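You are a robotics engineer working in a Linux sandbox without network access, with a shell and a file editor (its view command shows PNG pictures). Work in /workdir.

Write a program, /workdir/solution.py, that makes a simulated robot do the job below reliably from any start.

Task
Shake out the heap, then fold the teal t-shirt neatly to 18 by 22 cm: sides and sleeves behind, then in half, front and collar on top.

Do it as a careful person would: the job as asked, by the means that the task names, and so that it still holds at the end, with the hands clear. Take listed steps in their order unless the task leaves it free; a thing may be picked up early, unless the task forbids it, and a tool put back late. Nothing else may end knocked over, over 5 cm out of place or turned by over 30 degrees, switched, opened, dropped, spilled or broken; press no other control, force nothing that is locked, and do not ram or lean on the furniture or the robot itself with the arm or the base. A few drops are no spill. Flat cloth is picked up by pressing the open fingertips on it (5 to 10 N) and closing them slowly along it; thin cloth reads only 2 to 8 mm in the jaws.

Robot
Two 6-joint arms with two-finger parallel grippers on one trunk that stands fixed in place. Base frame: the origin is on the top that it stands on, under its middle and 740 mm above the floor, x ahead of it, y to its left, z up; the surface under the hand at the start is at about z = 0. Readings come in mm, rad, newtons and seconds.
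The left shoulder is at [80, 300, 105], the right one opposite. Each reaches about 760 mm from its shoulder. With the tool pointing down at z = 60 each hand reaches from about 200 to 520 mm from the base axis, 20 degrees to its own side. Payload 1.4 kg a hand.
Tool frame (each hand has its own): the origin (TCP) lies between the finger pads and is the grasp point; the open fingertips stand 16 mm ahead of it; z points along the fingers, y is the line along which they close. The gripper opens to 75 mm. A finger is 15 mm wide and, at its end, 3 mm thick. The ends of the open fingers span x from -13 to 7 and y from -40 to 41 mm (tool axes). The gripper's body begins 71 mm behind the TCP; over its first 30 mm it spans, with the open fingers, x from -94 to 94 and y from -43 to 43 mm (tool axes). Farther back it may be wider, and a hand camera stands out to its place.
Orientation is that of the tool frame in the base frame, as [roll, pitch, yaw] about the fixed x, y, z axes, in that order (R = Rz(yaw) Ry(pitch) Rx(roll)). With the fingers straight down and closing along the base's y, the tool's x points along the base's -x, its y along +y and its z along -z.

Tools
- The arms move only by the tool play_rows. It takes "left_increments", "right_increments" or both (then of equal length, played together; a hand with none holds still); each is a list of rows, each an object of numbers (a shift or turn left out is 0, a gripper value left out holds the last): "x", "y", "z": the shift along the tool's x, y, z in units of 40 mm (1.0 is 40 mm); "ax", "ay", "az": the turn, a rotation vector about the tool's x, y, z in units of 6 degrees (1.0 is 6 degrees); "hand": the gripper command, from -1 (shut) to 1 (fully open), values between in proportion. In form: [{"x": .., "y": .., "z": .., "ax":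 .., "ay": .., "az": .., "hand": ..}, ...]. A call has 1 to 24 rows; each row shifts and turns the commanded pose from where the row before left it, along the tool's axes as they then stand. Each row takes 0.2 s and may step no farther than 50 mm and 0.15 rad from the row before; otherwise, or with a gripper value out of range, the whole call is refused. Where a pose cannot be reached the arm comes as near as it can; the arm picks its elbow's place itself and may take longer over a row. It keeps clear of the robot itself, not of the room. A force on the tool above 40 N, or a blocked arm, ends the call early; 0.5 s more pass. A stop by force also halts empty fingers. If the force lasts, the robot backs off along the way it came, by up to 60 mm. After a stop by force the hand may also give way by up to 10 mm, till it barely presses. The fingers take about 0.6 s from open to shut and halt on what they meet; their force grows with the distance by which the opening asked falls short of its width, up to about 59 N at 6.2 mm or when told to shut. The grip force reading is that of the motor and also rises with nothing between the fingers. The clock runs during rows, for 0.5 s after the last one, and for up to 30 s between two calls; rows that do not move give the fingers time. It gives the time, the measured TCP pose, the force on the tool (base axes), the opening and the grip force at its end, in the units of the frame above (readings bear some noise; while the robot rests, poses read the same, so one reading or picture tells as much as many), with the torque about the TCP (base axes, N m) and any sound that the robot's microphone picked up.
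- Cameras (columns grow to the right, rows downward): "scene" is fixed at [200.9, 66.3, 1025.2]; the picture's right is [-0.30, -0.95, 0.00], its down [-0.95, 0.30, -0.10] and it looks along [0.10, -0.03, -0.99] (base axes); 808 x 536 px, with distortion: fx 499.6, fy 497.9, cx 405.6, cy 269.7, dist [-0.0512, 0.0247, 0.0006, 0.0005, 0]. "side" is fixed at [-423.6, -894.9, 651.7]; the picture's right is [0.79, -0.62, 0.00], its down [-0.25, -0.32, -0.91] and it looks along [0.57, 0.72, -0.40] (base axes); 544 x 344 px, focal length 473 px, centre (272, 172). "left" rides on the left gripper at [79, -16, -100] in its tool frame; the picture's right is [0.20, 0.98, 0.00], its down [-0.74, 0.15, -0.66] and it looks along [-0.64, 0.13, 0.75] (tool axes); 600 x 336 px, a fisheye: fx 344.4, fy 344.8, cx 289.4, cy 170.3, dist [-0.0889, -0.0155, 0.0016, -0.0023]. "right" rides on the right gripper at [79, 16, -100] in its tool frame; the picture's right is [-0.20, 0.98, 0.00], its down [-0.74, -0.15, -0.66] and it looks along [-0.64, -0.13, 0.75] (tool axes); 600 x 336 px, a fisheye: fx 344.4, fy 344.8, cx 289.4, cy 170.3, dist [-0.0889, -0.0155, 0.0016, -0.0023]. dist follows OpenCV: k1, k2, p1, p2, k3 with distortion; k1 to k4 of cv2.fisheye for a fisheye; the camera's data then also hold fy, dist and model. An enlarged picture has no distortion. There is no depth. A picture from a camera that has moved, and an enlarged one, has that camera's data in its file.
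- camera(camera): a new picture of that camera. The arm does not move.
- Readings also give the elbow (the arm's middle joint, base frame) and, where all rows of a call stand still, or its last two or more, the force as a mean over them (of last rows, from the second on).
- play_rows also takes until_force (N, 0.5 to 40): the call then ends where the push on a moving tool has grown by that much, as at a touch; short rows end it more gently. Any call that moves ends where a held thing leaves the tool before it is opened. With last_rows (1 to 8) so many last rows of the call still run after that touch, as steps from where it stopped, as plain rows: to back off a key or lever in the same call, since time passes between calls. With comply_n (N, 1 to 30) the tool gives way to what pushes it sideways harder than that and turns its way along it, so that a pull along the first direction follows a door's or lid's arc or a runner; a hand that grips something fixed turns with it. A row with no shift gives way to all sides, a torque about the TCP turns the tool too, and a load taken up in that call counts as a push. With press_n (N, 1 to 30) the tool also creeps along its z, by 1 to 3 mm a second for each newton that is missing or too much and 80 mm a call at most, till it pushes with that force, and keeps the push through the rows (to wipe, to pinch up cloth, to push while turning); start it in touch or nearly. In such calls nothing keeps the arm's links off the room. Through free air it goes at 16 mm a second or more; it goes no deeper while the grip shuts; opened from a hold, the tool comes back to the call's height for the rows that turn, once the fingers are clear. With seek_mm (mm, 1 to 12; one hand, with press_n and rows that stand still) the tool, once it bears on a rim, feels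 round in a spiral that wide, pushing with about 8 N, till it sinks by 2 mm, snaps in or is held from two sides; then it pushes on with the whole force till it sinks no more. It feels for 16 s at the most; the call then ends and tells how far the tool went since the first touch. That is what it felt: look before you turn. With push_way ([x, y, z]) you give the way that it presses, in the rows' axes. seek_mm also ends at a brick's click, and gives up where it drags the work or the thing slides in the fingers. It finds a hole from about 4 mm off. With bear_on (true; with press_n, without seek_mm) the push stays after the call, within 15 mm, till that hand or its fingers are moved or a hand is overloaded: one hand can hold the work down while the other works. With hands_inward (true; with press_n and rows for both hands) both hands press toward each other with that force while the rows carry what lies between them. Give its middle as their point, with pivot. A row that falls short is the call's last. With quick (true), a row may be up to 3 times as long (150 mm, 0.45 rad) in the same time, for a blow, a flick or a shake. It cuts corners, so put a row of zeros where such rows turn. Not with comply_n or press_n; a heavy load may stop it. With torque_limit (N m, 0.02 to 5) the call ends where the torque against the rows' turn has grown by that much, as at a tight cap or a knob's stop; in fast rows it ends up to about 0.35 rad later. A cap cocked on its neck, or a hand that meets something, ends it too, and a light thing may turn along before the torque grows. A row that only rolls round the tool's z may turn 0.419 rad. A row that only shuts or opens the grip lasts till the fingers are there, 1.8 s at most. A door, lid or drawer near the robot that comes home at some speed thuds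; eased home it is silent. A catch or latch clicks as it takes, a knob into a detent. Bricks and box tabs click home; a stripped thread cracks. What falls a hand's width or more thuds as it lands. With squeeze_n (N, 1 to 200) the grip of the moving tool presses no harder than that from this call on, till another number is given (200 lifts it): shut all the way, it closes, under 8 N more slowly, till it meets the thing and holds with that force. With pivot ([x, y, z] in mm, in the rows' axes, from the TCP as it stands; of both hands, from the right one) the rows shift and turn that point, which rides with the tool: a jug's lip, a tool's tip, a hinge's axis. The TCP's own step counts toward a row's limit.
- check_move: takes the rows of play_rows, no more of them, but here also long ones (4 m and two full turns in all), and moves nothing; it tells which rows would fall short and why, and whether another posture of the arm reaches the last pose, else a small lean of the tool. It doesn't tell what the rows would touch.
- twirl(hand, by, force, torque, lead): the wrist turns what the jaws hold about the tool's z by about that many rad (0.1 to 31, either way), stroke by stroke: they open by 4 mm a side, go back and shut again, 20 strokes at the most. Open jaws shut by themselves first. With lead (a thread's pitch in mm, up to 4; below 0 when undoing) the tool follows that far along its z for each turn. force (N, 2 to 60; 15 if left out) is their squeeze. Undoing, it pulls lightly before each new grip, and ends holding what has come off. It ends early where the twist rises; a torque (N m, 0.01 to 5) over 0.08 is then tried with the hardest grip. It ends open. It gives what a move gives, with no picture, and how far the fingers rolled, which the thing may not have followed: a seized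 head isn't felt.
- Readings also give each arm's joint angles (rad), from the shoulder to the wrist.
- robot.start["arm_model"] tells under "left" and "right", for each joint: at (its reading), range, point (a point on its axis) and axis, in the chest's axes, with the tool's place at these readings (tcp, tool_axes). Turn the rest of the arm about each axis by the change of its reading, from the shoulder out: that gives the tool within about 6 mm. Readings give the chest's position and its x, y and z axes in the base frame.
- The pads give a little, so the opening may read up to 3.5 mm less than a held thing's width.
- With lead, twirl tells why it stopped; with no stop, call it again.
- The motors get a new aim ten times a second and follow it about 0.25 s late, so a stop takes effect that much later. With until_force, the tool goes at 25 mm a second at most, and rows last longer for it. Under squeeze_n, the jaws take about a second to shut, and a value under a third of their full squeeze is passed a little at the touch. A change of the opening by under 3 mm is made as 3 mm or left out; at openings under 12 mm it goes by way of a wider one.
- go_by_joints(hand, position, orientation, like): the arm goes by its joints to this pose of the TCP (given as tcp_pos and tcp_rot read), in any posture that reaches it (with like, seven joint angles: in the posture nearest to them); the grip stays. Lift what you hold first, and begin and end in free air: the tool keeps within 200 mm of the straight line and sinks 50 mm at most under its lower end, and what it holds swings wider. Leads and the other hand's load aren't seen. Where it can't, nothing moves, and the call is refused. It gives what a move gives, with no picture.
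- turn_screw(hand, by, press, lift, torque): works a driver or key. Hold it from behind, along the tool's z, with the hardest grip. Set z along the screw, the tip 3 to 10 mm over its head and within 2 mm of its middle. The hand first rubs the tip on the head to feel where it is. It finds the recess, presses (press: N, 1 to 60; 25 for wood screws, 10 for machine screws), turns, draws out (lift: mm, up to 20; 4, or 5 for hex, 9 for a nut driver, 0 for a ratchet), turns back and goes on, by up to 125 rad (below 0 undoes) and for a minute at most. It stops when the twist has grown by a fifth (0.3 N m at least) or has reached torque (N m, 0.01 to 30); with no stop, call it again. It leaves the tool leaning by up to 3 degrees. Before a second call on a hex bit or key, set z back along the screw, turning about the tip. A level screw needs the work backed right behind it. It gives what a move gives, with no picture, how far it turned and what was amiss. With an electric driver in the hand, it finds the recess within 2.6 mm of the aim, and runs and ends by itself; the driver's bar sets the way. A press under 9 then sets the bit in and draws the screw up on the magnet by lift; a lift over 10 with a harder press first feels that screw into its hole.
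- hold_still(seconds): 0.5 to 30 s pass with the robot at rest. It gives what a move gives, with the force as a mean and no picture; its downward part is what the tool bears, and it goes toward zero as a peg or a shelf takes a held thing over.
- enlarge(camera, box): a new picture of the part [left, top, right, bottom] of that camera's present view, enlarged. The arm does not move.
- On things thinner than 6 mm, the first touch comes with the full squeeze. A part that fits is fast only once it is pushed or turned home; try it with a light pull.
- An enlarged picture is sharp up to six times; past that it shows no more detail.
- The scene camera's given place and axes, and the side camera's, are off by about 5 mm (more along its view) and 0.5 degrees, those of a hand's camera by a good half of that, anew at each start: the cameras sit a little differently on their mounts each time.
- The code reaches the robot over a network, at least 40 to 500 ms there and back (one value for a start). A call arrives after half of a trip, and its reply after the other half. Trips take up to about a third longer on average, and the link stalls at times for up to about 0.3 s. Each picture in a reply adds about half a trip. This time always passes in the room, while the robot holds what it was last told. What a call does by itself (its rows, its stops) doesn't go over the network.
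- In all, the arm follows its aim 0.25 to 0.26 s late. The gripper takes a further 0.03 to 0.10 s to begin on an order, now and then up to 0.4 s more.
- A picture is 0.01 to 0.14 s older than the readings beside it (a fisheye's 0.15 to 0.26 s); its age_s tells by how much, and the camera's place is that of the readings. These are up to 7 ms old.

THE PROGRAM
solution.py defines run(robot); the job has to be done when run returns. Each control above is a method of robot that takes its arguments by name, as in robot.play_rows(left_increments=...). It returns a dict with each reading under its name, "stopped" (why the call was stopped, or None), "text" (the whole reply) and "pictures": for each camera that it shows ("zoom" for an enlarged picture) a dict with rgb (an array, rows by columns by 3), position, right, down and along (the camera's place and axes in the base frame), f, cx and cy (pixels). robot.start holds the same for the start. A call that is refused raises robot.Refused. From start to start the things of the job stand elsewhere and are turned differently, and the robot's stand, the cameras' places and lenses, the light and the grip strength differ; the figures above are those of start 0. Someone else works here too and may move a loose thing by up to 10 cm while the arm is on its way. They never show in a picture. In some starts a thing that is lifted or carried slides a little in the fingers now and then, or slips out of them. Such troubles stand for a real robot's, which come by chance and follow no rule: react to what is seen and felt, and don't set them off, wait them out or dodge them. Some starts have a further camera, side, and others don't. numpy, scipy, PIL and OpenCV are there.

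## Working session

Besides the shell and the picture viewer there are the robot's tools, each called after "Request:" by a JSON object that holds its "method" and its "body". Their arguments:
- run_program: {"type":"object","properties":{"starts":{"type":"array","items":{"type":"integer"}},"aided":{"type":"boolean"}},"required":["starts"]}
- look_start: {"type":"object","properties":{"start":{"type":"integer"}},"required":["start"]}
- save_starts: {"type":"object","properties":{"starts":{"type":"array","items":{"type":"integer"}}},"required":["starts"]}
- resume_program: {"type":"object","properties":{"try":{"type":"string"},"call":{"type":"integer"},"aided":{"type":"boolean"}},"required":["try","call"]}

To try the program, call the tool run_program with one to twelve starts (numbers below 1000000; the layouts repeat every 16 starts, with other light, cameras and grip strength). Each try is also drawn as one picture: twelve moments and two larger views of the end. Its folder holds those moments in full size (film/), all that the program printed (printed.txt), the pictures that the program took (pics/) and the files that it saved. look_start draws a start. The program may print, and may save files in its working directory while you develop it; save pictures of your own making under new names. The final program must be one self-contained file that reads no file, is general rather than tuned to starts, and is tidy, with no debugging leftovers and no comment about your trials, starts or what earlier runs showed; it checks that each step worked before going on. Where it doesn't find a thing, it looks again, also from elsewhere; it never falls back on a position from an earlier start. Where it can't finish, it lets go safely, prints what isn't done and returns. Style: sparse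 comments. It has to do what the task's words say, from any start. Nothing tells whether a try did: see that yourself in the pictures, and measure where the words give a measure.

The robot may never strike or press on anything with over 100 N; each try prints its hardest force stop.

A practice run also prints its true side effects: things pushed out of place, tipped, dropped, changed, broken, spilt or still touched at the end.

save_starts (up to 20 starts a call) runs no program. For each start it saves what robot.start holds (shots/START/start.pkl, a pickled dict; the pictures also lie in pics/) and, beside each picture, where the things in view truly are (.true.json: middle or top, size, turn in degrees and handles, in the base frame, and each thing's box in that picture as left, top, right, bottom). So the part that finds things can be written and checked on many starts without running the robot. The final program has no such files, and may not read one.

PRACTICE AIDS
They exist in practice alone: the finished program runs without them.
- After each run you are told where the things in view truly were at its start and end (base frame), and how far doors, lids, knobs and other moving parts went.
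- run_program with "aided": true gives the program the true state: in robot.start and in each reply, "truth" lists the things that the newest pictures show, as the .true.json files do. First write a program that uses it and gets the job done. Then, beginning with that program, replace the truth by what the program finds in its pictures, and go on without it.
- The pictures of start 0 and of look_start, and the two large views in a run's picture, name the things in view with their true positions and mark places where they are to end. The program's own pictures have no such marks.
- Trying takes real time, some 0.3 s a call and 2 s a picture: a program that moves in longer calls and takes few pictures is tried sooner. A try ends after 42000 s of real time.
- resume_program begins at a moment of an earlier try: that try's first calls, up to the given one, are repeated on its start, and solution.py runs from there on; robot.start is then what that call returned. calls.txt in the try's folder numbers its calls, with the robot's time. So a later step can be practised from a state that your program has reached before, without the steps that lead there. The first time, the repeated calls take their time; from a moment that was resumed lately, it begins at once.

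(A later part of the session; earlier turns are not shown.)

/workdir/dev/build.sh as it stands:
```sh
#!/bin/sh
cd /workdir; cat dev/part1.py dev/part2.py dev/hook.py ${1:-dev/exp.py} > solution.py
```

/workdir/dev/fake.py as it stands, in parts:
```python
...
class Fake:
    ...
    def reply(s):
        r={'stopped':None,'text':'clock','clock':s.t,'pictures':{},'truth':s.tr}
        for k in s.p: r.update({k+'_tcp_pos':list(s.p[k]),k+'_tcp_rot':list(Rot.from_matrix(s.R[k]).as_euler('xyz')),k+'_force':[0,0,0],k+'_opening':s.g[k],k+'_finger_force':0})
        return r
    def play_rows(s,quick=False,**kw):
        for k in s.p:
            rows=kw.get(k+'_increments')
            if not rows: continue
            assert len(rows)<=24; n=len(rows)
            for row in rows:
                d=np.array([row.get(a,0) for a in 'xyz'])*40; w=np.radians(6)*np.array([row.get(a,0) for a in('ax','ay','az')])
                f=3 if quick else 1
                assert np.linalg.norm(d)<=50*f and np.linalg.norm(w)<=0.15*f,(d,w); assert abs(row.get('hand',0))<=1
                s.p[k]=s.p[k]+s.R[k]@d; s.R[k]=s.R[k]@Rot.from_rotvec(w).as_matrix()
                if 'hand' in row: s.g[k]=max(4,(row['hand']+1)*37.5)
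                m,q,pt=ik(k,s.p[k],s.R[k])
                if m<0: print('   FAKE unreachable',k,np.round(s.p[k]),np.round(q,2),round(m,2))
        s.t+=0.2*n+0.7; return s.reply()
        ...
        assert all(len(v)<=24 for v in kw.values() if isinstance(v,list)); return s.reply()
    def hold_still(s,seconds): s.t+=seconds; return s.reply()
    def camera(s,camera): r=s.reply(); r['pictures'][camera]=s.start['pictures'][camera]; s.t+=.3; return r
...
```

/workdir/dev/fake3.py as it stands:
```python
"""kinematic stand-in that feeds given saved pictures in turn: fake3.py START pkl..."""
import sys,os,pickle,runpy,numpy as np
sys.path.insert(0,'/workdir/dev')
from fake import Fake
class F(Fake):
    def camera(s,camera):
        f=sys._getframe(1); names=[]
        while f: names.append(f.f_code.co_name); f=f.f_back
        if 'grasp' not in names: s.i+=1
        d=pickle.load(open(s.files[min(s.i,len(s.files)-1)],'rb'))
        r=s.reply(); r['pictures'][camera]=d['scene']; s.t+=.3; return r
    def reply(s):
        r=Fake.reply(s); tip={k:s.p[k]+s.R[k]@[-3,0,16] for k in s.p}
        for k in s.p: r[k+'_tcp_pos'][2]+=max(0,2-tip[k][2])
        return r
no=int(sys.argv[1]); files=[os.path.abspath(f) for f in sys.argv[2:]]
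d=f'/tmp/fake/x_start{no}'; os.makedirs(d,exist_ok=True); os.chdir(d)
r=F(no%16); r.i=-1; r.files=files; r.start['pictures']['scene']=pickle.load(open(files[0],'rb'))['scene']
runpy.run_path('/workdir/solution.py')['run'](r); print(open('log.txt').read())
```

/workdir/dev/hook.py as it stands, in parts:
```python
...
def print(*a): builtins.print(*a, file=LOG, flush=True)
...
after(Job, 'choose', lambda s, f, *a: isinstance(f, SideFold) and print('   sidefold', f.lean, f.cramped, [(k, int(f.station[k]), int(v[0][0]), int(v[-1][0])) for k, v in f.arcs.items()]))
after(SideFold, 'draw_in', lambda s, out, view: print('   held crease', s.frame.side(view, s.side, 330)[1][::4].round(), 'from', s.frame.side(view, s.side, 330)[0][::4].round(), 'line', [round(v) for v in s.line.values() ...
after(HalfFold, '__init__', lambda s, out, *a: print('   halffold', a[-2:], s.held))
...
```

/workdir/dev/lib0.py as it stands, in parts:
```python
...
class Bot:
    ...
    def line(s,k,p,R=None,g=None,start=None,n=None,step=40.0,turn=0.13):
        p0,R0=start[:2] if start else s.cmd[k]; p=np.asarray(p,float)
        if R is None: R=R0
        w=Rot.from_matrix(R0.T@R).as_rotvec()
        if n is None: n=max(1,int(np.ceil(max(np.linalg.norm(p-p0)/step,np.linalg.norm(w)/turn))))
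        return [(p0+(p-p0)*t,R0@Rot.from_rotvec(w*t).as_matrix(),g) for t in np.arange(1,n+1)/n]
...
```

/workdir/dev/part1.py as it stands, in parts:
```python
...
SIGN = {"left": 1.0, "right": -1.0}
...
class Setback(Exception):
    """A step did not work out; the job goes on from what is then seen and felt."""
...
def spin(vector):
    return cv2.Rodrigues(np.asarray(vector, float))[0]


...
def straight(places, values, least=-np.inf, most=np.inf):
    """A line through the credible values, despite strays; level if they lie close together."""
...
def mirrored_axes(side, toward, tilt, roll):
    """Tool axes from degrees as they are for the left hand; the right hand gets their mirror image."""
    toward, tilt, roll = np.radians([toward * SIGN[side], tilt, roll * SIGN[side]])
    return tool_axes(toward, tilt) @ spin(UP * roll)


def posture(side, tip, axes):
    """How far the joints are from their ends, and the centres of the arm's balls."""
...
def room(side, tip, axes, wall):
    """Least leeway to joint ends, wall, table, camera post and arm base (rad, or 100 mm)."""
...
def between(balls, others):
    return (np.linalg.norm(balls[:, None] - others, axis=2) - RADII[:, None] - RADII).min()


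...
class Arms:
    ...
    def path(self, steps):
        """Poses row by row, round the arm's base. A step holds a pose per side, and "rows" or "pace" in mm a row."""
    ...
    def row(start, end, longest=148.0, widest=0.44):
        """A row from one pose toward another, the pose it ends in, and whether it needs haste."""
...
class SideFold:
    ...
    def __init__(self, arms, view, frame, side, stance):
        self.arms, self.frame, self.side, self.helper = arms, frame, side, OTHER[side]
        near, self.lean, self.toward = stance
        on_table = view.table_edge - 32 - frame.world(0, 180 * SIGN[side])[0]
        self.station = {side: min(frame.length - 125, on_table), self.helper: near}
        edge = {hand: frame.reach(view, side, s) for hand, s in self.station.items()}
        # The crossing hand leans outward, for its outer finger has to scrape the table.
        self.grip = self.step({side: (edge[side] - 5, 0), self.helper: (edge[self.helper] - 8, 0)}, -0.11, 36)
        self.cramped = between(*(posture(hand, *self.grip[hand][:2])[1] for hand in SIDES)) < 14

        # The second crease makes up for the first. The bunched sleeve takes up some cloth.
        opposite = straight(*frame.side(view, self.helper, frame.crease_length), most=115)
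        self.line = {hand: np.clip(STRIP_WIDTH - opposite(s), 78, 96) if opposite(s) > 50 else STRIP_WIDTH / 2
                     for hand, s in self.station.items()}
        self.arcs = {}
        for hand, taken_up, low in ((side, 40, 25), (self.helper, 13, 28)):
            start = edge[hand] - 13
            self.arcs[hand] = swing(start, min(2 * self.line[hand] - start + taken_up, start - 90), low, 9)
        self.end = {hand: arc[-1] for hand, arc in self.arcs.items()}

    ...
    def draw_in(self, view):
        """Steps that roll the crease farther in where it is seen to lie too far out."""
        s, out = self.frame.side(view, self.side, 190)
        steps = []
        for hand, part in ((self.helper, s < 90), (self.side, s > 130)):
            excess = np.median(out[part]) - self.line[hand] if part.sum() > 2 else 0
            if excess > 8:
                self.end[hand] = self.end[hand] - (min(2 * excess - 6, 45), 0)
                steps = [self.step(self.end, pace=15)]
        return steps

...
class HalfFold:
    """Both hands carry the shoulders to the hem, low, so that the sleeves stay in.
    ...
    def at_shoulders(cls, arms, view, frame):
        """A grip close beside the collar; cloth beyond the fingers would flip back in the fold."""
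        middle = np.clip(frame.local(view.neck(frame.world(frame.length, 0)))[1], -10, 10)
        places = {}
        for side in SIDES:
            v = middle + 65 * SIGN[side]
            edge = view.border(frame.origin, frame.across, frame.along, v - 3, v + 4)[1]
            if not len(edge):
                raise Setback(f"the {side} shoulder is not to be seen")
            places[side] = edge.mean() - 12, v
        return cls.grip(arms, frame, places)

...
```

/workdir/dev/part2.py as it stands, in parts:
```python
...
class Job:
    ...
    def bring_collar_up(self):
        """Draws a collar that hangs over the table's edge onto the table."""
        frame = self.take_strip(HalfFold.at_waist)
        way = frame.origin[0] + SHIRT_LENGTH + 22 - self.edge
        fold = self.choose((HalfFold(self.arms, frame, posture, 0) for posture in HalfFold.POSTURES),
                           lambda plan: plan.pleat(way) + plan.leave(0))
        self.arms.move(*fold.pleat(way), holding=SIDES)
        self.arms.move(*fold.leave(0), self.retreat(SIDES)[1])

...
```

```bash
cd /workdir; for s in 16 17 20 23 25 27 29 30 31; do echo == $s; grep -A1 -E "^#[0-9]+ +v[0-9]+_(fold_side|fold_in_half)" runs/030_start$s/log.txt | grep -v "^--" | sed -e 's/area.*top//' | paste - - | cut -c1-200 | tail -4; done
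```

```text
== 16
#49    v10_fold_side  29.0 [[64, -160, 2], [66, 153, 10], [413, 175, 3], [356, -196, 12], [482, -2, 2]]	frame [67.17  1.96] [ 1.   -0.01] 429.49677392887753
#58    v11_fold_side  47.0 [[56, -151, 2], [68, 33, 18], [418, 18, 18], [355, -194, 13], [478, 7, 2]]	frame [56.72  8.37] [ 1. -0.] 436.2382231194649
#67    v12_fold_in_half  47.0 [[53, -8, 30], [66, 30, 18], [416, 18, 12], [358, 1, 27], [475, 5, 2]]	frame [54.04 13.75] [ 1.   -0.02] 435.15443083822726
#76    v14_fold_in_half  46.0 [[86, 6, 21], [97, 32, 18], [451, 18, 12], [394, -5, 25], [510, 1, 2]]	frame [85.42 13.93] [ 1.   -0.03] 441.30049157420393
== 17
#48    v10_fold_side  23.0 [[75, -157, 2], [75, 141, 2], [427, 178, 1], [394, -144, 1], [493, -7, 2]]	frame [86.   -1.07] [ 1.   -0.02] 419.241624782181
#57    v11_fold_side  48.0 [[66, -148, 5], [114, 81, 34], [417, 17, 18], [389, -140, 1], [489, -4, 2]]	frame [76.91  4.07] [ 1.   -0.02] 425.12623537914277
#66    v12_fold_in_half  48.0 [[72, -20, 34], [111, 73, 20], [415, 11, 14], [401, -47, 17], [486, -10, 2]]	frame [70.74  1.88] [ 1.   -0.03] 427.0275548838792
#75    v14_fold_in_half  41.0 [[111, -15, 33], [150, 74, 21], [455, 10, 13], [443, -53, 20], [527, -11, 2]]	frame [107.33   4.82] [ 1.   -0.05] 429.0525268709397
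== 20
#48    v10_fold_side  33.0 [[73, -155, 2], [78, 146, 2], [433, 168, 1], [352, -143, 8], [497, -9, 2]]	frame [80.1  -1.36] [ 1.   -0.02] 424.8464053712197
#57    v11_fold_side  51.0 [[66, -149, 2], [72, 26, 17], [426, 17, 21], [348, -137, 8], [493, -3, 2]]	frame [71.41  6.18] [ 1.   -0.03] 430.37031919958685
#66    v12_fold_in_half  51.0 [[77, -33, 19], [75, 25, 17], [426, 15, 21], [360, -103, 24], [492, -4, 2]]	frame [73.18 -1.32] [ 1.   -0.05] 427.238953066062
#75    v14_fold_in_half  51.0 [[108, -33, 16], [105, 18, 18], [458, 12, 21], [399, -91, 34], [524, -5, 2]]	frame [104.   -7.7] [ 1.   -0.04] 427.4532097530414
== 23
#48    v10_fold_side  34.0 [[78, -158, 2], [75, 157, 4], [384, 206, 1], [376, -147, 10], [495, 9, 2]]	frame [78.  -0.5] [1.   0.02] 430.9736808407682
#57    v11_fold_side  40.0 [[68, -151, 2], [79, 30, 24], [390, -4, 29], [371, -143, 10], [490, 16, 2]]	frame [68.    8.13] [1.   0.01] 436.5694421580772
#66    v12_fold_in_half  51.0 [[68, -20, 15], [77, 20, 23], [387, -1, 18], [366, -29, 17], [485, 12, 2]]	frame [66.   -0.28] [1.   0.02] 434.17007662862255
#75    v14_fold_in_half  51.0 [[98, -20, 14], [107, 20, 23], [422, -2, 19], [403, -32, 16], [520, 12, 2]]	frame [96.   -0.88] [1.   0.02] 436.1219324270078
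== 25
#48    v10_fold_side  32.0 [[81, -162, 2], [78, 143, 10], [421, 154, 1], [390, -148, 1], [495, 14, 2]]	frame [76.47 -4.14] [1.   0.04] 428.94772082642237
#57    v11_fold_side  45.0 [[80, -160, 2], [77, 43, 18], [419, 34, 19], [390, -148, 1], [495, 14, 2]]	frame [74.09 -2.76] [1.   0.03] 431.9064848467816
#66    v12_fold_in_half  44.0 [[70, -36, 18], [72, 31, 17], [417, 32, 18], [386, -49, 22], [493, 14, 2]]	frame [68.13 -8.92] [1.   0.01] 436.5204533690335
#75    v14_fold_in_half  44.0 [[104, -36, 18], [103, 27, 16], [451, 32, 17], [423, -49, 22], [521, 19, 2]]	frame [100.23 -11.98] [1.   0.02] 424.49887438884105
== 27
#115    v20_fold_side  27.0 [[60, -146, 2], [68, 163, 2], [408, 172, 1], [365, -141, 7], [481, 2, 2]]	frame [66.03  8.54] [ 1.   -0.01] 428.3244406501257
#124    v21_fold_side  46.0 [[58, -140, 2], [67, 33, 20], [413, 23, 21], [365, -140, 7], [480, 9, 2]]	frame [62.36 14.89] [ 1.   -0.01] 431.0038451028697
#135    v22_fold_in_half  49.0 [[61, 11, 27], [70, 25, 18], [414, 21, 20], [364, -36, 20], [480, 6, 2]]	frame [64.29 19.46] [ 1.   -0.04] 428.8376676585866
#144    v24_fold_in_half  47.0 [[78, 11, 24], [84, 26, 18], [431, 26, 19], [389, -33, 23], [499, 10, 2]]	frame [79.22 19.26] [ 1.   -0.03] 429.0957416927283
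== 29
#88    v17_fold_side  33.0 [[87, -144, 2], [103, 158, 17], [355, 165, 1], [375, -119, 1], [486, 4, 2]]	frame [74.67  8.29] [ 1.   -0.01] 421.93455695146264
#97    v18_fold_side  44.0 [[82, -142, 2], [104, 9, 21], [371, 80, 36], [374, -118, 1], [481, 10, 2]]	frame [65.6   8.65] [1. 0.] 428.22933991169697
#106    v19_fold_in_half  52.0 [[79, -56, 22], [111, 60, 26], [369, 82, 37], [384, -63, 20], [478, 7, 2]]	frame [64.75 28.21] [ 1.   -0.04] 426.93453450478006
#115    v21_fold_in_half  47.0 [[118, -59, 26], [147, 52, 25], [415, 79, 38], [430, -66, 25], [520, 3, 2]]	frame [100.63  21.05] [ 1.   -0.02] 424.6482926690612
== 30
#90    v17_fold_side  27.0 [[67, -150, 2], [80, 164, 12], [341, 160, 1], [349, -121, 1], [482, 0, 2]]	frame [71.32  3.98] [ 1.   -0.01] 421.2031038525337
#99    v18_fold_side  32.0 [[63, -145, 2], [72, 55, 30], [345, 75, 28], [349, -121, 1], [482, -1, 2]]	frame [67.1  6.8] [ 1.   -0.02] 425.92971930137554
== 31
#48    v10_fold_side  24.0 [[79, -155, 13], [86, 150, 2], [396, 172, 1], [376, -122, 1], [489, 12, 2]]	frame [78.42  3.75] [1.   0.02] 431.5538277090847
#57    v11_fold_side  39.0 [[66, -141, 13], [84, 36, 22], [402, 49, 15], [370, -117, 1], [485, 16, 2]]	frame [65.   11.73] [1.   0.01] 440.3429503576004
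#66    v12_fold_in_half  48.0 [[64, -38, 21], [83, 20, 16], [400, 44, 14], [385, -46, 13], [483, 13, 2]]	frame [65.   -1.64] [1.   0.04] 437.5038360437927
#75    v14_fold_in_half  50.0 [[94, -28, 24], [111, 26, 16], [433, 50, 14], [418, -44, 13], [515, 14, 2]]	frame [94.   4.3] [1.   0.04] 426.8704534586036
```

```bash
cd /workdir; cat > dev/sub.py <<'E'
def sub(f, pairs):
    s=open(f).read()
    for a,b in pairs:
        assert s.count(a)==1,(s.count(a),a)
        s=s.replace(a,b)
    open(f,'w').write(s)
E
python3 - <<'E'
import sys; sys.path.insert(0,'/workdir/dev')
from sub import sub
sub('dev/part1.py',[
("""        opposite = straight(*frame.side(view, self.helper, frame.crease_length), most=115)
""","""        self.opposite = frame.side(view, self.helper, frame.crease_length)
        opposite = straight(*self.opposite, most=115)
"""),
("""        s, out = self.frame.side(view, self.side, 190)
        steps = []
""","""        s, out = self.frame.side(view, self.helper, 245)
        slid = np.median(np.interp(s, *self.opposite) - out) if len(s) > 3 else 7  # a pinch draws the shirt toward it
        s, out = self.frame.side(view, self.side, 190)
        steps = []
"""),
("excess = np.median(out[part]) - self.line[hand] if","excess = np.median(out[part]) - slid - self.line[hand] if"),
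("if excess > 8:","if excess > 7:"),
])
sub('dev/hook.py',[("'line', [round","'opp', (lambda a, b: (a[::4].round(), (np.interp(a, *s.opposite) - b)[::4].round()))(*s.frame.side(view, s.helper, 245)), 'line', [round")])
sub('dev/fake.py',[("    def hold_still","    def go_by_joints(s,hand,position,orientation,like): s.p[hand]=np.array(position); s.R[hand]=Rot.from_euler('xyz',orientation).as_matrix(); return s.reply()\n    def hold_still"),
("k+'_finger_force':0}","k+'_finger_force':0,k+'_joint angles':[0]*7}"),
("s.g[k]=max(4,(row['hand']+1)*37.5)","s.g[k]=max(0 if os.environ.get('MISS')==k and 85<s.t<90 else 4,(row['hand']+1)*37.5)")])
E
sh dev/build.sh; MISS=left python3 dev/fake3.py 23 $(ls runs/030_start23/v*.pkl | sed -n '1,10p') runs/030_start23/v11*.pkl runs/030_start23/v11*.pkl runs/030_start23/v12*.pkl $(ls runs/030_start23/v*.pkl | sed -n '12,$p') | sed -n '/v10_fold/,/v12_/p' | cut -c1-280
echo; python3 dev/fake3.py 114 $(ls runs/030_start114/v*.pkl | sed -n '1,10p') runs/030_start114/v11*.pkl runs/030_start114/v11*.pkl runs/030_start114/v12*.pkl $(ls runs/030_start114/v*.pkl | sed -n '12,$p') | sed -n '/_take_strip/,$p' | head -30| cut -c1-280
python3 - <<'E'
exec(open('/workdir/dev/part1.py').read())
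for yl,yr in ((64,-64),(58,-58),(52,-52),(80,-40),(90,-30),(100,-20)):
  for p in HalfFold.POSTURES[:3]:
    B=[];R=[]
    for side,y in (('left',yl),('right',yr)):
        a=SIGN[side]*y; q=np.array(p)+(0,np.clip(0.4*(np.clip(a,64,75)-a),-p[1],10),0)
        ax=spin([0,-np.radians(q[2]),0])@mirrored_axes(side,q[0],q[1],0); t=np.array([118,y,18.])
        B.append(posture(side,t,ax)[1]); R.append(round(room(side,t,ax,600),2))
    print(yl,yr,p,round(between(*B)),R)
E
```

```text
#49    v10_fold_side area 136113 print 0 open 0.19 top 97.0 [[252, -174, 2], [268, -116, 1], [260, -56, 1], [319, -199, 1], [297, -128, 61]]
frame [78.    0.16] [1.   0.02] 431.08239862633104
   side left [154. 154. 153. 154. 155. 155. 157. 157. 159. 159. 180. 193. 219. 209. 191. 156. 102.]
   side right [155. 155. 155. 154. 155. 155. 157. 156. 156. 158. 191. 204. 185. 179. 172. 141.  91.]
   sidefold 17 False [('left', 306, 200, 6), ('right', 45, 138, 43)]
    pinch left [379.87 219.96] closing 50 fingers [ 0.16 -0.1  -0.98]
    pinch right [120.15 147.18] closing 93 fingers [-0.29 -0.09 -0.95]
#52 [82.5|2] grasp l [380 220  60] e[0 0 0] F[0 0 0] o36.0 f0 t1 | r [120 147  60] e[0 0 0] F[0 0 0] o36.0 f0 t2
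#54 [84.1|2] grasp l [380 220   2] e[0 0 9] F[0 0 0] o36.0 f0 t1 | r [120 147   2] e[0 0 9] F[0 0 0] o36.0 f0 t-5
#55 [85.2|2] grasp l [380 220   2] e[ 0  0 19] F[0 0 0] o4 f0 t1 | r [120 147   2] e[ 0  0 19] F[0 0 0] o4 f0 t-5
#56 [87.7|2] fold_side l [384  12  25] e[0 0 0] F[0 0 0] o4 f0 t6 | r [122  45  28] e[0 0 0] F[0 0 0] o4 f0 t43
#57    v11_fold_side area 102954 print 0 open 0.19 top 97.0 [[252, -174, 2], [268, -116, 1], [260, -56, 1], [319, -199, 1], [297, -128, 61]]
   held crease [87. 89. 90. 92. 92. 91. 91. 90. 90.] from [ 23.  47.  71.  99. 119. 143. 167. 191. 215.] opp (array([177., 201., 225.]), array([7., 7., 7.])) line [86, 86] draw False {'left': array([ 6.11, 25.  ]), 'right': array([43.83, 28.  ])}
#58 [91.3|2] fold_side l [290 410 165] e[0 0 0] F[0 0 0] o75.0 f0 t0 | r [ 290 -410  165] e[0 0 0] F[0 0 0] o75.0 f0 t-0
#59    v12_fold_side area 102954 print 0 open 0.19 top 97.0 [[252, -174, 2], [268, -116, 1], [260, -56, 1], [319, -199, 1], [297, -128, 61]]

#72    v15_take_strip area 57454 print 0 open 0.19 top 97.0 [[201, 117, 2], [168, 66, 1], [158, 7, 1], [144, 161, 1], [144, 86, 61]]
frame [ 82.07 -20.79] [1.   0.07] 428.0
   side left [84. 81. 73. 76. 79. 81. 82. 84. 86. 89. 90. 89. 89. 99. 78. 51.]
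   side right [ 74.  76.  76.  78.  80.  82.  84.  85.  86.  86.  85.  83.  98.  96.  82. -45.]
    pinch left [301.18  72.51] closing 49 fingers [ 0.29 -0.26 -0.92]
    pinch right [311.79 -81.47] closing 139 fingers [ 0.26  0.29 -0.92]
#74 [107.8|3] grasp l [301  73  60] e[0 0 0] F[0 0 0] o36.0 f0 t0 | r [312 -81  60] e[0 0 0] F[0 0 0] o36.0 f0 t-0
#76 [109.4|3] grasp l [301  73   2] e[0 0 9] F[0 0 0] o36.0 f0 t-0 | r [312 -81   2] e[0 0 9] F[0 0 0] o36.0 f0 t-0
#77 [110.5|3] grasp l [301  73   2] e[ 0  0 19] F[0 0 0] o4 f0 t-0 | r [312 -81   2] e[ 0  0 19] F[0 0 0] o4 f0 t-0
   halffold ((-80, 26, 15), 0) {'left': array([225.  ,  78.02]), 'right': array([225.  , -76.33])}
#79 [113.6|3] bring_collar_up l [167  63  34] e[0 0 0] F[0 0 0] o4 f0 t15 | r [178 -91  34] e[0 0 0] F[0 0 0] o4 f0 t-15
#80 [116.7|3] bring_collar_up l [290 410 165] e[0 0 0] F[0 0 0] o75.0 f0 t-0 | r [ 290 -410  165] e[0 0 0] F[0 0 0] o75.0 f0 t-0
#81    v16_take_strip area 57014 print 0 open 0.19 top 97.0 [[201, 117, 2], [168, 66, 1], [158, 7, 1], [144, 161, 1], [144, 86, 61]]
frame [ 85.22 -18.12] [1.   0.06] 428.0
   side left [83. 81. 74. 76. 80. 80. 82. 83. 86. 88. 89. 88. 87. 98. 73.]
   side right [75. 76. 77. 79. 82. 83. 85. 83. 85. 86. 86. 84. 99. 95. 79.]
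    pinch left [445.86  59.43] closing 49 fingers [ 0.4  -0.35 -0.85]
    pinch right [442.66 -71.02] closing 139 fingers [ 0.35  0.4  -0.85]
#83 [119.2|3] grasp l [446  59  60] e[0 0 0] F[0 0 0] o36.0 f0 t-0 | r [443 -71  60] e[0 0 0] F[0 0 0] o36.0 f0 t-0
#85 [120.8|3] grasp l [446  59   2] e[0 0 9] F[0 0 0] o36.0 f0 t-0 | r [443 -71   2] e[0 0 9] F[0 0 0] o36.0 f0 t-0
#86 [121.9|3] grasp l [446  59   2] e[ 0  0 19] F[0 0 0] o4 f0 t-0 | r [443 -71   2] e[ 0  0 19] F[0 0 0] o4 f0 t-0
#87 [123.2|3] fold_in_half l [461  60  18] e[0 0 0] F[0 0 0] o4 f0 t-0 | r [457 -70  18] e[0 0 0] F[0 0 0] o4 f0 t-0
#88    v17_fold_in_half area 57014 print 0 open 0.19 top 97.0 [[201, 117, 2], [168, 66, 1], [158, 7, 1], [144, 161, 1], [144, 86, 61]]
frame [ 85.27 -18.77] [1.   0.07] 428.0
   side left [81. 82. 74. 76. 80. 81. 82. 83. 86. 88. 89. 88.]
   side right [74. 76. 76. 79. 82. 83. 85. 83. 85. 86. 86. 84. 99.]
   halffold ((-80, 26, 15), -10) {'left': array([379.73,  54.25]), 'right': array([367.97, -75.71])}
#90 [127.2|3] fold_in_half l [132  39  18] e[0 0 0] F[0 0 0] o4 f0 t15 | r [152 -90  18] e[0 0 0] F[0 0 0] o4 f0 t-15
#91 [130.5|3] fold_in_half l [290 410 165] e[0 0 0] F[0 0 0] o75.0 f0 t-0 | r [ 290 -410  165] e[0 0 0] F[0 0 0] o75.0 f0 t-0
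#92    v18_check_packet area 57014 print 0 open 0.19 top 97.0 [[201, 117, 2], [168, 66, 1], [158, 7, 1], [144, 161, 1], [144, 86, 61]]
64 -64 (-80, 26, 15) 13 [np.float64(0.24), np.float64(0.24)]
64 -64 (-80, 30, 15) 42 [np.float64(0.2), np.float64(0.2)]
64 -64 (-70, 26, 8) 9 [np.float64(0.28), np.float64(0.28)]
58 -58 (-80, 26, 15) 19 [np.float64(0.27), np.float64(0.27)]
58 -58 (-80, 30, 15) 39 [np.float64(0.24), np.float64(0.24)]
58 -58 (-70, 26, 8) 14 [np.float64(0.32), np.float64(0.32)]
52 -52 (-80, 26, 15) 21 [np.float64(0.31), np.float64(0.31)]
52 -52 (-80, 30, 15) 37 [np.float64(0.28), np.float64(0.28)]
52 -52 (-70, 26, 8) 18 [np.float64(0.35), np.float64(0.35)]
80 -40 (-80, 26, 15) 33 [np.float64(0.11), np.float64(0.36)]
80 -40 (-80, 30, 15) 49 [np.float64(0.06), np.float64(0.3)]
80 -40 (-70, 26, 8) 29 [np.float64(0.14), np.float64(0.4)]
90 -30 (-80, 26, 15) 20 [np.float64(0.06), np.float64(0.32)]
90 -30 (-80, 30, 15) 42 [np.float64(0.01), np.float64(0.29)]
90 -30 (-70, 26, 8) 18 [np.float64(0.1), np.float64(0.38)]
100 -20 (-80, 26, 15) 6 [np.float64(0.01), np.float64(0.29)]
100 -20 (-80, 30, 15) 34 [np.float64(-0.04), np.float64(0.29)]
100 -20 (-70, 26, 8) 6 [np.float64(0.05), np.float64(0.35)]
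```

```bash
cd /workdir; sed -i 's/85<s.t<90/83<s.t<87/' dev/fake.py; python3 - <<'E'
import sys; sys.path.insert(0,'/workdir/dev')
from sub import sub
sub('dev/part1.py',[("""            if not len(edge):
                raise Setback(f"the {side} shoulder is not to be seen")""","""            if view.overhangs or not len(edge):
                raise Setback(f"the {side} shoulder is not to be seen")""")])
sub('dev/part2.py',[("SHIRT_LENGTH + 22 - self.edge","SHIRT_LENGTH + 28 - self.edge")])
E
sh dev/build.sh; MISS=left python3 dev/fake3.py 23 $(ls runs/030_start23/v*.pkl | sed -n '1,10p') runs/030_start23/v11*.pkl runs/030_start23/v11*.pkl runs/030_start23/v12*.pkl $(ls runs/030_start23/v*.pkl | sed -n '12,$p') | sed -n '/v10_fold/,$p' | grep -v "side \|frame" | cut -c1-200; cp dev/part1.py dev/part1_v8.py; cp dev/part2.py dev/part2_v8.py
```

```text
   sidefold 17 False [('left', 306, 200, 6), ('right', 45, 138, 43)]
    pinch left [379.87 219.96] closing 50 fingers [ 0.16 -0.1  -0.98]
    pinch right [120.15 147.18] closing 93 fingers [-0.29 -0.09 -0.95]
#52 [82.5|2] grasp l [380 220  60] e[0 0 0] F[0 0 0] o36.0 f0 t1 | r [120 147  60] e[0 0 0] F[0 0 0] o36.0 f0 t2
#54 [84.1|2] grasp l [380 220   2] e[0 0 9] F[0 0 0] o36.0 f0 t1 | r [120 147   2] e[0 0 9] F[0 0 0] o36.0 f0 t-5
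#55 [85.2|2] grasp l [380 220   2] e[ 0  0 19] F[0 0 0] o0 f0 t1 | r [120 147   2] e[ 0  0 19] F[0 0 0] o4 f0 t-5
#56 [86.9|2] grasp l [380 215   2] e[0 0 9] F[0 0 0] o36.0 f0 t1 | r [120 147   3] e[0 0 0] F[0 0 0] o4 f0 t-2
#57 [88.0|2] grasp l [380 215   2] e[ 0  0 19] F[0 0 0] o0 f0 t1
#58 [89.7|2] grasp l [380 210   2] e[0 0 9] F[0 0 0] o36.0 f0 t-2 | r [120 147   3] e[0 0 0] F[0 0 0] o4 f0 t-2
#59 [90.8|2] grasp l [380 210   2] e[ 0  0 19] F[0 0 0] o4 f0 t-2
   held crease [87. 89. 90. 92. 92. 91. 91. 90. 90.] from [ 23.  47.  71.  99. 119. 143. 167. 191. 215.] opp (array([177., 201., 225.]), array([7., 7., 7.])) line [86, 86] draw False {'left': array([ 
   sidefold 17 False [('right', 309, 178, 36), ('left', 45, 140, 47)]
    pinch right [ 382.15 -176.86] closing 132 fingers [ 0.16  0.11 -0.98]
    pinch left [ 116.52 -138.99] closing 90 fingers [-0.29  0.08 -0.95]
#66 [100.0|2] grasp l [ 117 -139   60] e[0 0 0] F[0 0 0] o36.0 f0 t0 | r [ 382 -177   60] e[0 0 0] F[0 0 0] o36.0 f0 t-1
#68 [101.6|2] grasp l [ 117 -139    2] e[0 0 9] F[0 0 0] o36.0 f0 t5 | r [ 382 -177    2] e[0 0 9] F[0 0 0] o36.0 f0 t-1
#69 [102.7|2] grasp l [ 117 -139    2] e[ 0  0 19] F[0 0 0] o4 f0 t5 | r [ 382 -177    2] e[ 0  0 19] F[0 0 0] o4 f0 t-1
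   held crease [86. 87. 88. 89. 91. 91. 91. 90.] from [ 28.  52.  76.  99. 123. 147. 171. 195.] opp (array([ 26.,  46., 220.]), array([8., 8., 7.])) line [89, 88] draw False {'right': array([36.72, 25
#73    v14_fold_in_half area 69328 print 2 open 0.19 top 97.0 [[252, -174, 2], [268, -116, 1], [260, -56, 1], [319, -199, 1], [297, -128, 61]]
#75    v15_take_strip area 69333 print 1 open 0.19 top 97.0 [[252, -174, 2], [268, -116, 1], [260, -56, 1], [319, -199, 1], [297, -128, 61]]
    pinch left [476.47  76.8 ] closing 46 fingers [ 0.38 -0.37 -0.85]
    pinch right [478.07 -53.2 ] closing 136 fingers [ 0.37  0.38 -0.85]
#77 [111.9|3] grasp l [476  77  60] e[0 0 0] F[0 0 0] o36.0 f0 t0 | r [478 -53  60] e[0 0 0] F[0 0 0] o36.0 f0 t-0
#79 [113.5|3] grasp l [476  77   2] e[0 0 9] F[0 0 0] o36.0 f0 t0 | r [478 -53   2] e[0 0 9] F[0 0 0] o36.0 f0 t-0
#80 [114.6|3] grasp l [476  77   2] e[ 0  0 19] F[0 0 0] o4 f0 t0 | r [478 -53   2] e[ 0  0 19] F[0 0 0] o4 f0 t-0
#81 [116.1|3] fold_in_half l [505  77  18] e[0 0 0] F[0 0 0] o4 f0 t0 | r [507 -53  18] e[0 0 0] F[0 0 0] o4 f0 t-0
#82    v16_fold_in_half area 67293 print 0 open 0.19 top 97.0 [[252, -174, 2], [268, -116, 1], [260, -56, 1], [319, -199, 1], [297, -128, 61]]
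   halffold ((-80, 26, 15), -10) {'left': array([409.72,  68.81]), 'right': array([408.47, -61.19])}
#84 [120.5|3] fold_in_half l [116  69  18] e[0 0 0] F[0 0 0] o4 f0 t15 | r [120 -61  18] e[0 0 0] F[0 0 0] o4 f0 t-15
#85 [123.8|3] fold_in_half l [290 410 165] e[0 0 0] F[0 0 0] o75.0 f0 t0 | r [ 290 -410  165] e[0 0 0] F[0 0 0] o75.0 f0 t-0
#86    v17_check_packet area 30243 print 1311 open 0.19 top 97.0 [[252, -174, 2], [268, -116, 1], [260, -56, 1], [319, -199, 1], [297, -128, 61]]
folded 180.62794494628906 211.4139862060547 0.9796719225330875 5730 74.81310045707235
The shirt is shaken out and folded.
```

Request:
{"method": "run_program", "body": {"starts": [128,129,130,131,132,133,134,135,136,137,146,162]}}

```text
start 128: the program ran to its end; ended at 284 s after 135 calls; force stops 0; side effects: none; picture: runs/032_start128/film.png
truly, at the start (base frame, mm): teal t-shirt middle [184.0, -113.0, 32.0], its own corners (two of the hem, then the upper outer ends) [[152.0, -132.0, 2.0], [178.0, -78.0, 1.0], [181.0, -18.0, 1.0], [213.0, -169.0, 1.0]], the middle of its top edge [205.0, -95.0, 61.0], 19% lying open; black diamond middle [210.0, -517.0, 17.0], turned -106.0 degrees; beige diamond middle [135.0, -517.0, 8.0], turned -68.0 degrees; gold diamond middle [210.0, -602.0, 13.0], turned -64.0 degrees; black diamond middle [135.0, -602.0, 17.0], turned -111.0 degrees; beige diamond middle [60.0, -517.0, 8.0], turned -94.0 degrees
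truly, at the end (base frame, mm): teal t-shirt middle [283.0, 7.0, 5.0], its own corners (two of the hem, then the upper outer ends) [[62.0, -149.0, 2.0], [77.0, 143.0, 3.0], [341.0, 174.0, 1.0], [351.0, -157.0, 1.0]], the middle of its top edge [479.0, 9.0, 2.0], 90% lying open; black diamond middle [210.0, -517.0, 17.0], turned -106.0 degrees; beige diamond middle [135.0, -517.0, 8.0], turned -68.0 degrees; gold diamond middle [210.0, -602.0, 13.0], turned -64.0 degrees; black diamond middle [135.0, -602.0, 17.0], turned -111.0 degrees; beige diamond middle [60.0, -517.0, 8.0], turned -94.0 degrees; beige diamond middle [60.0, -602.0, 8.0], turned -70.0 degrees

start 129: the program ran to its end; ended at 152 s after 84 calls; force stops 0; side effects: none; picture: runs/032_start129/film.png
truly, at the start (base frame, mm): teal t-shirt middle [230.0, -332.0, 32.0], its own corners (two of the hem, then the upper outer ends) [[200.0, -353.0, 2.0], [222.0, -298.0, 1.0], [221.0, -237.0, 1.0], [264.0, -386.0, 1.0]], the middle of its top edge [250.0, -312.0, 61.0], 19% lying open; black diamond middle [260.0, -667.0, 17.0], turned -106.0 degrees; bowl project board middle [305.0, 384.0, -297.0], turned -90.0 degrees
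truly, at the end (base frame, mm): teal t-shirt middle [192.0, -12.0, 15.0], its own corners (two of the hem, then the upper outer ends) [[73.0, -9.0, 18.0], [71.0, 19.0, 17.0], [212.0, 34.0, 20.0], [238.0, -68.0, 16.0]], the middle of its top edge [96.0, 4.0, 15.0], 26% lying open; black diamond middle [260.0, -667.0, 17.0], turned -106.0 degrees; beige diamond middle [185.0, -667.0, 8.0], turned -68.0 degrees; beige diamond middle [110.0, -667.0, 8.0], turned -94.0 degrees; gold diamond middle [260.0, -752.0, 13.0], turned -64.0 degrees; black diamond middle [185.0, -752.0, 17.0], turned -111.0 degrees; beige diamond middle [110.0, -752.0, 8.0], turned -70.0 degrees

start 130: the program ran to its end; ended at 281 s after 131 calls; force stops 0; side effects: tee is still touched; picture: runs/032_start130/film.png
truly, at the start (base frame, mm): teal t-shirt middle [167.0, 102.0, 32.0], its own corners (two of the hem, then the upper outer ends) [[201.0, 117.0, 2.0], [168.0, 66.0, 1.0], [158.0, 7.0, 1.0], [144.0, 161.0, 1.0]], the middle of its top edge [144.0, 86.0, 61.0], 19% lying open; beige diamond middle [240.0, 517.0, 8.0], turned 86.0 degrees; beige diamond middle [165.0, 517.0, 8.0], turned 112.0 degrees; beige diamond middle [240.0, 602.0, 8.0], turned 110.0 degrees; black diamond middle [90.0, 517.0, 17.0], turned 74.0 degrees; black diamond middle [165.0, 602.0, 17.0], turned 69.0 degrees; gold diamond middle [90.0, 602.0, 13.0], turned 116.0 degrees
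truly, at the end (base frame, mm): teal t-shirt middle [314.0, 34.0, 20.0], its own corners (two of the hem, then the upper outer ends) [[332.0, -220.0, 5.0], [225.0, -20.0, 25.0], [353.0, 209.0, 51.0], [201.0, -58.0, 2.0]], the middle of its top edge [246.0, 165.0, 6.0], 44% lying open; beige diamond middle [240.0, 517.0, 8.0], turned 86.0 degrees; black diamond middle [90.0, 517.0, 17.0], turned 74.0 degrees; beige diamond middle [240.0, 602.0, 8.0], turned 110.0 degrees; black diamond middle [165.0, 602.0, 17.0], turned 69.0 degrees

start 131: the program ran to its end; ended at 153 s after 85 calls; force stops 0; side effects: none; picture: runs/032_start131/film.png
truly, at the start (base frame, mm): teal t-shirt middle [181.0, -108.0, 32.0], its own corners (two of the hem, then the upper outer ends) [[152.0, -131.0, 2.0], [171.0, -74.0, 1.0], [165.0, -13.0, 1.0], [218.0, -159.0, 1.0]], the middle of its top edge [200.0, -87.0, 61.0], 19% lying open; black diamond middle [210.0, -517.0, 17.0], turned -106.0 degrees; beige diamond middle [135.0, -517.0, 8.0], turned -68.0 degrees; gold diamond middle [210.0, -602.0, 13.0], turned -64.0 degrees; black diamond middle [135.0, -602.0, 17.0], turned -111.0 degrees; beige diamond middle [60.0, -517.0, 8.0], turned -94.0 degrees
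truly, at the end (base frame, mm): teal t-shirt middle [166.0, -5.0, 14.0], its own corners (two of the hem, then the upper outer ends) [[62.0, -26.0, 8.0], [67.0, 23.0, 18.0], [176.0, 43.0, 9.0], [181.0, -75.0, 11.0]], the middle of its top edge [62.0, 14.0, 22.0], 26% lying open; black diamond middle [210.0, -517.0, 17.0], turned -106.0 degrees; beige diamond middle [135.0, -517.0, 8.0], turned -68.0 degrees; gold diamond middle [210.0, -602.0, 13.0], turned -64.0 degrees; black diamond middle [135.0, -602.0, 17.0], turned -111.0 degrees; beige diamond middle [60.0, -517.0, 8.0], turned -94.0 degrees; beige diamond middle [60.0, -602.0, 8.0], turned -70.0 degrees

start 132: the program ran to its end; ended at 169 s after 85 calls; force stops 0; side effects: none; picture: runs/032_start132/film.png
truly, at the start (base frame, mm): teal t-shirt middle [280.0, -130.0, 32.0], its own corners (two of the hem, then the upper outer ends) [[256.0, -158.0, 2.0], [264.0, -99.0, 1.0], [247.0, -41.0, 1.0], [327.0, -174.0, 1.0]], the middle of its top edge [294.0, -106.0, 61.0], 19% lying open; black diamond middle [260.0, -567.0, 17.0], turned -106.0 degrees; gold diamond middle [260.0, -652.0, 13.0], turned -64.0 degrees
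truly, at the end (base frame, mm): teal t-shirt middle [185.0, -12.0, 15.0], its own corners (two of the hem, then the upper outer ends) [[64.0, -7.0, 18.0], [74.0, 28.0, 15.0], [236.0, -1.0, 9.0], [201.0, -93.0, 16.0]], the middle of its top edge [93.0, 3.0, 11.0], 26% lying open; black diamond middle [260.0, -567.0, 17.0], turned -106.0 degrees; beige diamond middle [185.0, -567.0, 8.0], turned -68.0 degrees; beige diamond middle [110.0, -567.0, 8.0], turned -94.0 degrees; gold diamond middle [260.0, -652.0, 13.0], turned -64.0 degrees; black diamond middle [185.0, -652.0, 17.0], turned -111.0 degrees; beige diamond middle [110.0, -652.0, 8.0], turned -70.0 degrees

start 133: the program ran to its end; ended at 232 s after 131 calls; force stops 0; side effects: tee is still touched; picture: runs/032_start133/film.png
truly, at the start (base frame, mm): teal t-shirt middle [147.0, -104.0, 32.0], its own corners (two of the hem, then the upper outer ends) [[129.0, -137.0, 2.0], [125.0, -77.0, 1.0], [96.0, -23.0, 1.0], [201.0, -137.0, 1.0]], the middle of its top edge [156.0, -78.0, 61.0], 19% lying open; black diamond middle [210.0, -517.0, 17.0], turned -106.0 degrees; beige diamond middle [135.0, -517.0, 8.0], turned -68.0 degrees; black diamond middle [135.0, -602.0, 17.0], turned -111.0 degrees; beige diamond middle [60.0, -517.0, 8.0], turned -94.0 degrees
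truly, at the end (base frame, mm): teal t-shirt middle [161.0, -35.0, 17.0], its own corners (two of the hem, then the upper outer ends) [[42.0, -27.0, 15.0], [58.0, 52.0, 22.0], [203.0, 7.0, 42.0], [167.0, -100.0, 10.0]], the middle of its top edge [76.0, -26.0, 15.0], 26% lying open; black diamond middle [210.0, -517.0, 17.0], turned -106.0 degrees; beige diamond middle [135.0, -517.0, 8.0], turned -68.0 degrees; gold diamond middle [210.0, -602.0, 13.0], turned -64.0 degrees; black diamond middle [135.0, -602.0, 17.0], turned -111.0 degrees; beige diamond middle [60.0, -517.0, 8.0], turned -94.0 degrees; beige diamond middle [60.0, -602.0, 8.0], turned -70.0 degrees

start 134: the program ran to its end; ended at 282 s after 138 calls; force stops 0; side effects: tee is still touched; picture: runs/032_start134/film.png
truly, at the start (base frame, mm): teal t-shirt middle [278.0, -152.0, 32.0], its own corners (two of the hem, then the upper outer ends) [[251.0, -178.0, 2.0], [265.0, -119.0, 1.0], [254.0, -59.0, 1.0], [320.0, -200.0, 1.0]], the middle of its top edge [295.0, -129.0, 61.0], 19% lying open; black diamond middle [260.0, -567.0, 17.0], turned -106.0 degrees; gold diamond middle [260.0, -652.0, 13.0], turned -64.0 degrees; beige diamond middle [110.0, -567.0, 8.0], turned -94.0 degrees; black diamond middle [185.0, -652.0, 17.0], turned -111.0 degrees
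truly, at the end (base frame, mm): teal t-shirt middle [298.0, 7.0, 5.0], its own corners (two of the hem, then the upper outer ends) [[79.0, -141.0, 2.0], [98.0, 154.0, 2.0], [382.0, 155.0, 1.0], [386.0, -136.0, 1.0]], the middle of its top edge [496.0, 10.0, 2.0], 89% lying open

start 135: the program ran to its end; ended at 152 s after 85 calls; force stops 0; side effects: none; picture: runs/032_start135/film.png
truly, at the start (base frame, mm): teal t-shirt middle [280.0, -149.0, 32.0], its own corners (two of the hem, then the upper outer ends) [[252.0, -174.0, 2.0], [268.0, -116.0, 1.0], [260.0, -56.0, 1.0], [319.0, -199.0, 1.0]], the middle of its top edge [297.0, -128.0, 61.0], 19% lying open; black diamond middle [260.0, -567.0, 17.0], turned -106.0 degrees; beige diamond middle [185.0, -567.0, 8.0], turned -68.0 degrees; gold diamond middle [260.0, -652.0, 13.0], turned -64.0 degrees; beige diamond middle [110.0, -567.0, 8.0], turned -94.0 degrees
truly, at the end (base frame, mm): teal t-shirt middle [185.0, 1.0, 14.0], its own corners (two of the hem, then the upper outer ends) [[69.0, -8.0, 11.0], [87.0, 56.0, 21.0], [168.0, -45.0, 20.0], [207.0, -54.0, 15.0]], the middle of its top edge [90.0, 26.0, 18.0], 26% lying open; black diamond middle [260.0, -567.0, 17.0], turned -106.0 degrees; beige diamond middle [185.0, -567.0, 8.0], turned -68.0 degrees; beige diamond middle [110.0, -567.0, 8.0], turned -94.0 degrees; gold diamond middle [260.0, -652.0, 13.0], turned -64.0 degrees; black diamond middle [185.0, -652.0, 17.0], turned -111.0 degrees; beige diamond middle [110.0, -652.0, 8.0], turned -70.0 degrees

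start 136: the program ran to its end; ended at 227 s after 114 calls; force stops 0; side effects: none; picture: runs/032_start136/film.png
truly, at the start (base frame, mm): teal t-shirt middle [247.0, -126.0, 32.0], its own corners (two of the hem, then the upper outer ends) [[230.0, -159.0, 2.0], [224.0, -100.0, 1.0], [194.0, -47.0, 1.0], [302.0, -158.0, 1.0]], the middle of its top edge [256.0, -99.0, 61.0], 19% lying open; black diamond middle [260.0, -567.0, 17.0], turned -106.0 degrees; gold diamond middle [260.0, -652.0, 13.0], turned -64.0 degrees
truly, at the end (base frame, mm): teal t-shirt middle [182.0, 14.0, 15.0], its own corners (two of the hem, then the upper outer ends) [[63.0, 8.0, 15.0], [120.0, 107.0, 10.0], [201.0, 94.0, 12.0], [199.0, -13.0, 14.0]], the middle of its top edge [93.0, 37.0, 14.0], 25% lying open; black diamond middle [260.0, -567.0, 17.0], turned -106.0 degrees; beige diamond middle [185.0, -567.0, 8.0], turned -68.0 degrees; beige diamond middle [110.0, -567.0, 8.0], turned -94.0 degrees; gold diamond middle [260.0, -652.0, 13.0], turned -64.0 degrees; black diamond middle [185.0, -652.0, 17.0], turned -111.0 degrees; beige diamond middle [110.0, -652.0, 8.0], turned -70.0 degrees

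start 137: the program ran to its end; ended at 281 s after 168 calls; force stops 0; side effects: tee is still touched; picture: runs/032_start137/film.png
truly, at the start (base frame, mm): teal t-shirt middle [236.0, -255.0, 32.0], its own corners (two of the hem, then the upper outer ends) [[204.0, -273.0, 2.0], [231.0, -219.0, 1.0], [235.0, -159.0, 1.0], [265.0, -311.0, 1.0]], the middle of its top edge [258.0, -236.0, 61.0], 19% lying open; black diamond middle [260.0, -567.0, 17.0], turned -106.0 degrees; beige diamond middle [185.0, -567.0, 8.0], turned -68.0 degrees; gold diamond middle [260.0, -652.0, 13.0], turned -64.0 degrees; beige diamond middle [110.0, -567.0, 8.0], turned -94.0 degrees; black diamond middle [185.0, -652.0, 17.0], turned -111.0 degrees
truly, at the end (base frame, mm): teal t-shirt middle [326.0, -3.0, 10.0], its own corners (two of the hem, then the upper outer ends) [[99.0, -48.0, 13.0], [105.0, 11.0, 13.0], [416.0, 64.0, 14.0], [440.0, -61.0, 23.0]], the middle of its top edge [520.0, 34.0, 2.0], 48% lying open

start 146: the program ran to its end; ended at 280 s after 121 calls; force stops 0; side effects: tee is still touched; picture: runs/032_start146/film.png
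truly, at the start (base frame, mm): teal t-shirt middle [167.0, 102.0, 32.0], its own corners (two of the hem, then the upper outer ends) [[201.0, 117.0, 2.0], [168.0, 66.0, 1.0], [158.0, 7.0, 1.0], [144.0, 161.0, 1.0]], the middle of its top edge [144.0, 86.0, 61.0], 19% lying open; beige diamond middle [240.0, 517.0, 8.0], turned 86.0 degrees; beige diamond middle [240.0, 602.0, 8.0], turned 110.0 degrees; black diamond middle [165.0, 602.0, 17.0], turned 69.0 degrees; gold diamond middle [90.0, 602.0, 13.0], turned 116.0 degrees
truly, at the end (base frame, mm): teal t-shirt middle [272.0, -75.0, 27.0], its own corners (two of the hem, then the upper outer ends) [[287.0, -318.0, 93.0], [232.0, -48.0, 43.0], [275.0, 132.0, 3.0], [310.0, -44.0, 13.0]], the middle of its top edge [269.0, 15.0, 2.0], 30% lying open; beige diamond middle [240.0, 517.0, 8.0], turned 86.0 degrees; beige diamond middle [165.0, 517.0, 8.0], turned 112.0 degrees; black diamond middle [90.0, 517.0, 17.0], turned 74.0 degrees

start 162: the program ran to its end; ended at 281 s after 120 calls; force stops 0; side effects: tee is still touched; picture: runs/032_start162/film.png
truly, at the start (base frame, mm): teal t-shirt middle [167.0, 102.0, 32.0], its own corners (two of the hem, then the upper outer ends) [[201.0, 117.0, 2.0], [168.0, 66.0, 1.0], [158.0, 7.0, 1.0], [144.0, 161.0, 1.0]], the middle of its top edge [144.0, 86.0, 61.0], 19% lying open; beige diamond middle [240.0, 517.0, 8.0], turned 86.0 degrees; beige diamond middle [165.0, 517.0, 8.0], turned 112.0 degrees; beige diamond middle [240.0, 602.0, 8.0], turned 110.0 degrees; black diamond middle [90.0, 517.0, 17.0], turned 74.0 degrees; black diamond middle [165.0, 602.0, 17.0], turned 69.0 degrees; gold diamond middle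 [90.0, 602.0, 13.0], turned 116.0 degrees
truly, at the end (base frame, mm): teal t-shirt middle [319.0, 27.0, 14.0], its own corners (two of the hem, then the upper outer ends) [[366.0, -243.0, 13.0], [218.0, -50.0, 1.0], [336.0, 233.0, 67.0], [239.0, -46.0, 1.0]], the middle of its top edge [278.0, 176.0, 4.0], 46% lying open; small blue pot middle [205.0, -127.0, -281.0], turned 90.0 degrees; beige diamond middle [240.0, 517.0, 8.0], turned 86.0 degrees; lighthouse base middle [125.0, -2.0, -220.0], turned 90.0 degrees; lantern tube middle [55.0, -127.0, -270.0], turned 90.0 degrees; candle cup middle [195.0, -217.0, -289.0], turned 90.0 degrees; beige diamond middle [165.0, 517.0, 8.0], turned 112.0 degrees; large red pot middle [85.0, -217.0, -273.0], turned 90.0 degrees; medium white pot middle [205.0, 128.0, -277.0], turned 90.0 degrees; ball foot middle [195.0, -289.0, -279.0], turned 90.0 degrees; lighthouse project board middle [45.0, -2.0, -305.0], turned 90.0 degrees; black diamond middle [90.0, 517.0, 17.0], turned 74.0 degrees; ball foot middle [195.0, -334.0, -279.0], turned 90.0 degrees; beige diamond middle [240.0, 602.0, 8.0], turned 110.0 degrees; lighthouse roof middle [55.0, 123.0, -280.0], turned 90.0 degrees; black diamond middle [165.0, 602.0, 17.0], turned 69.0 degrees
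```

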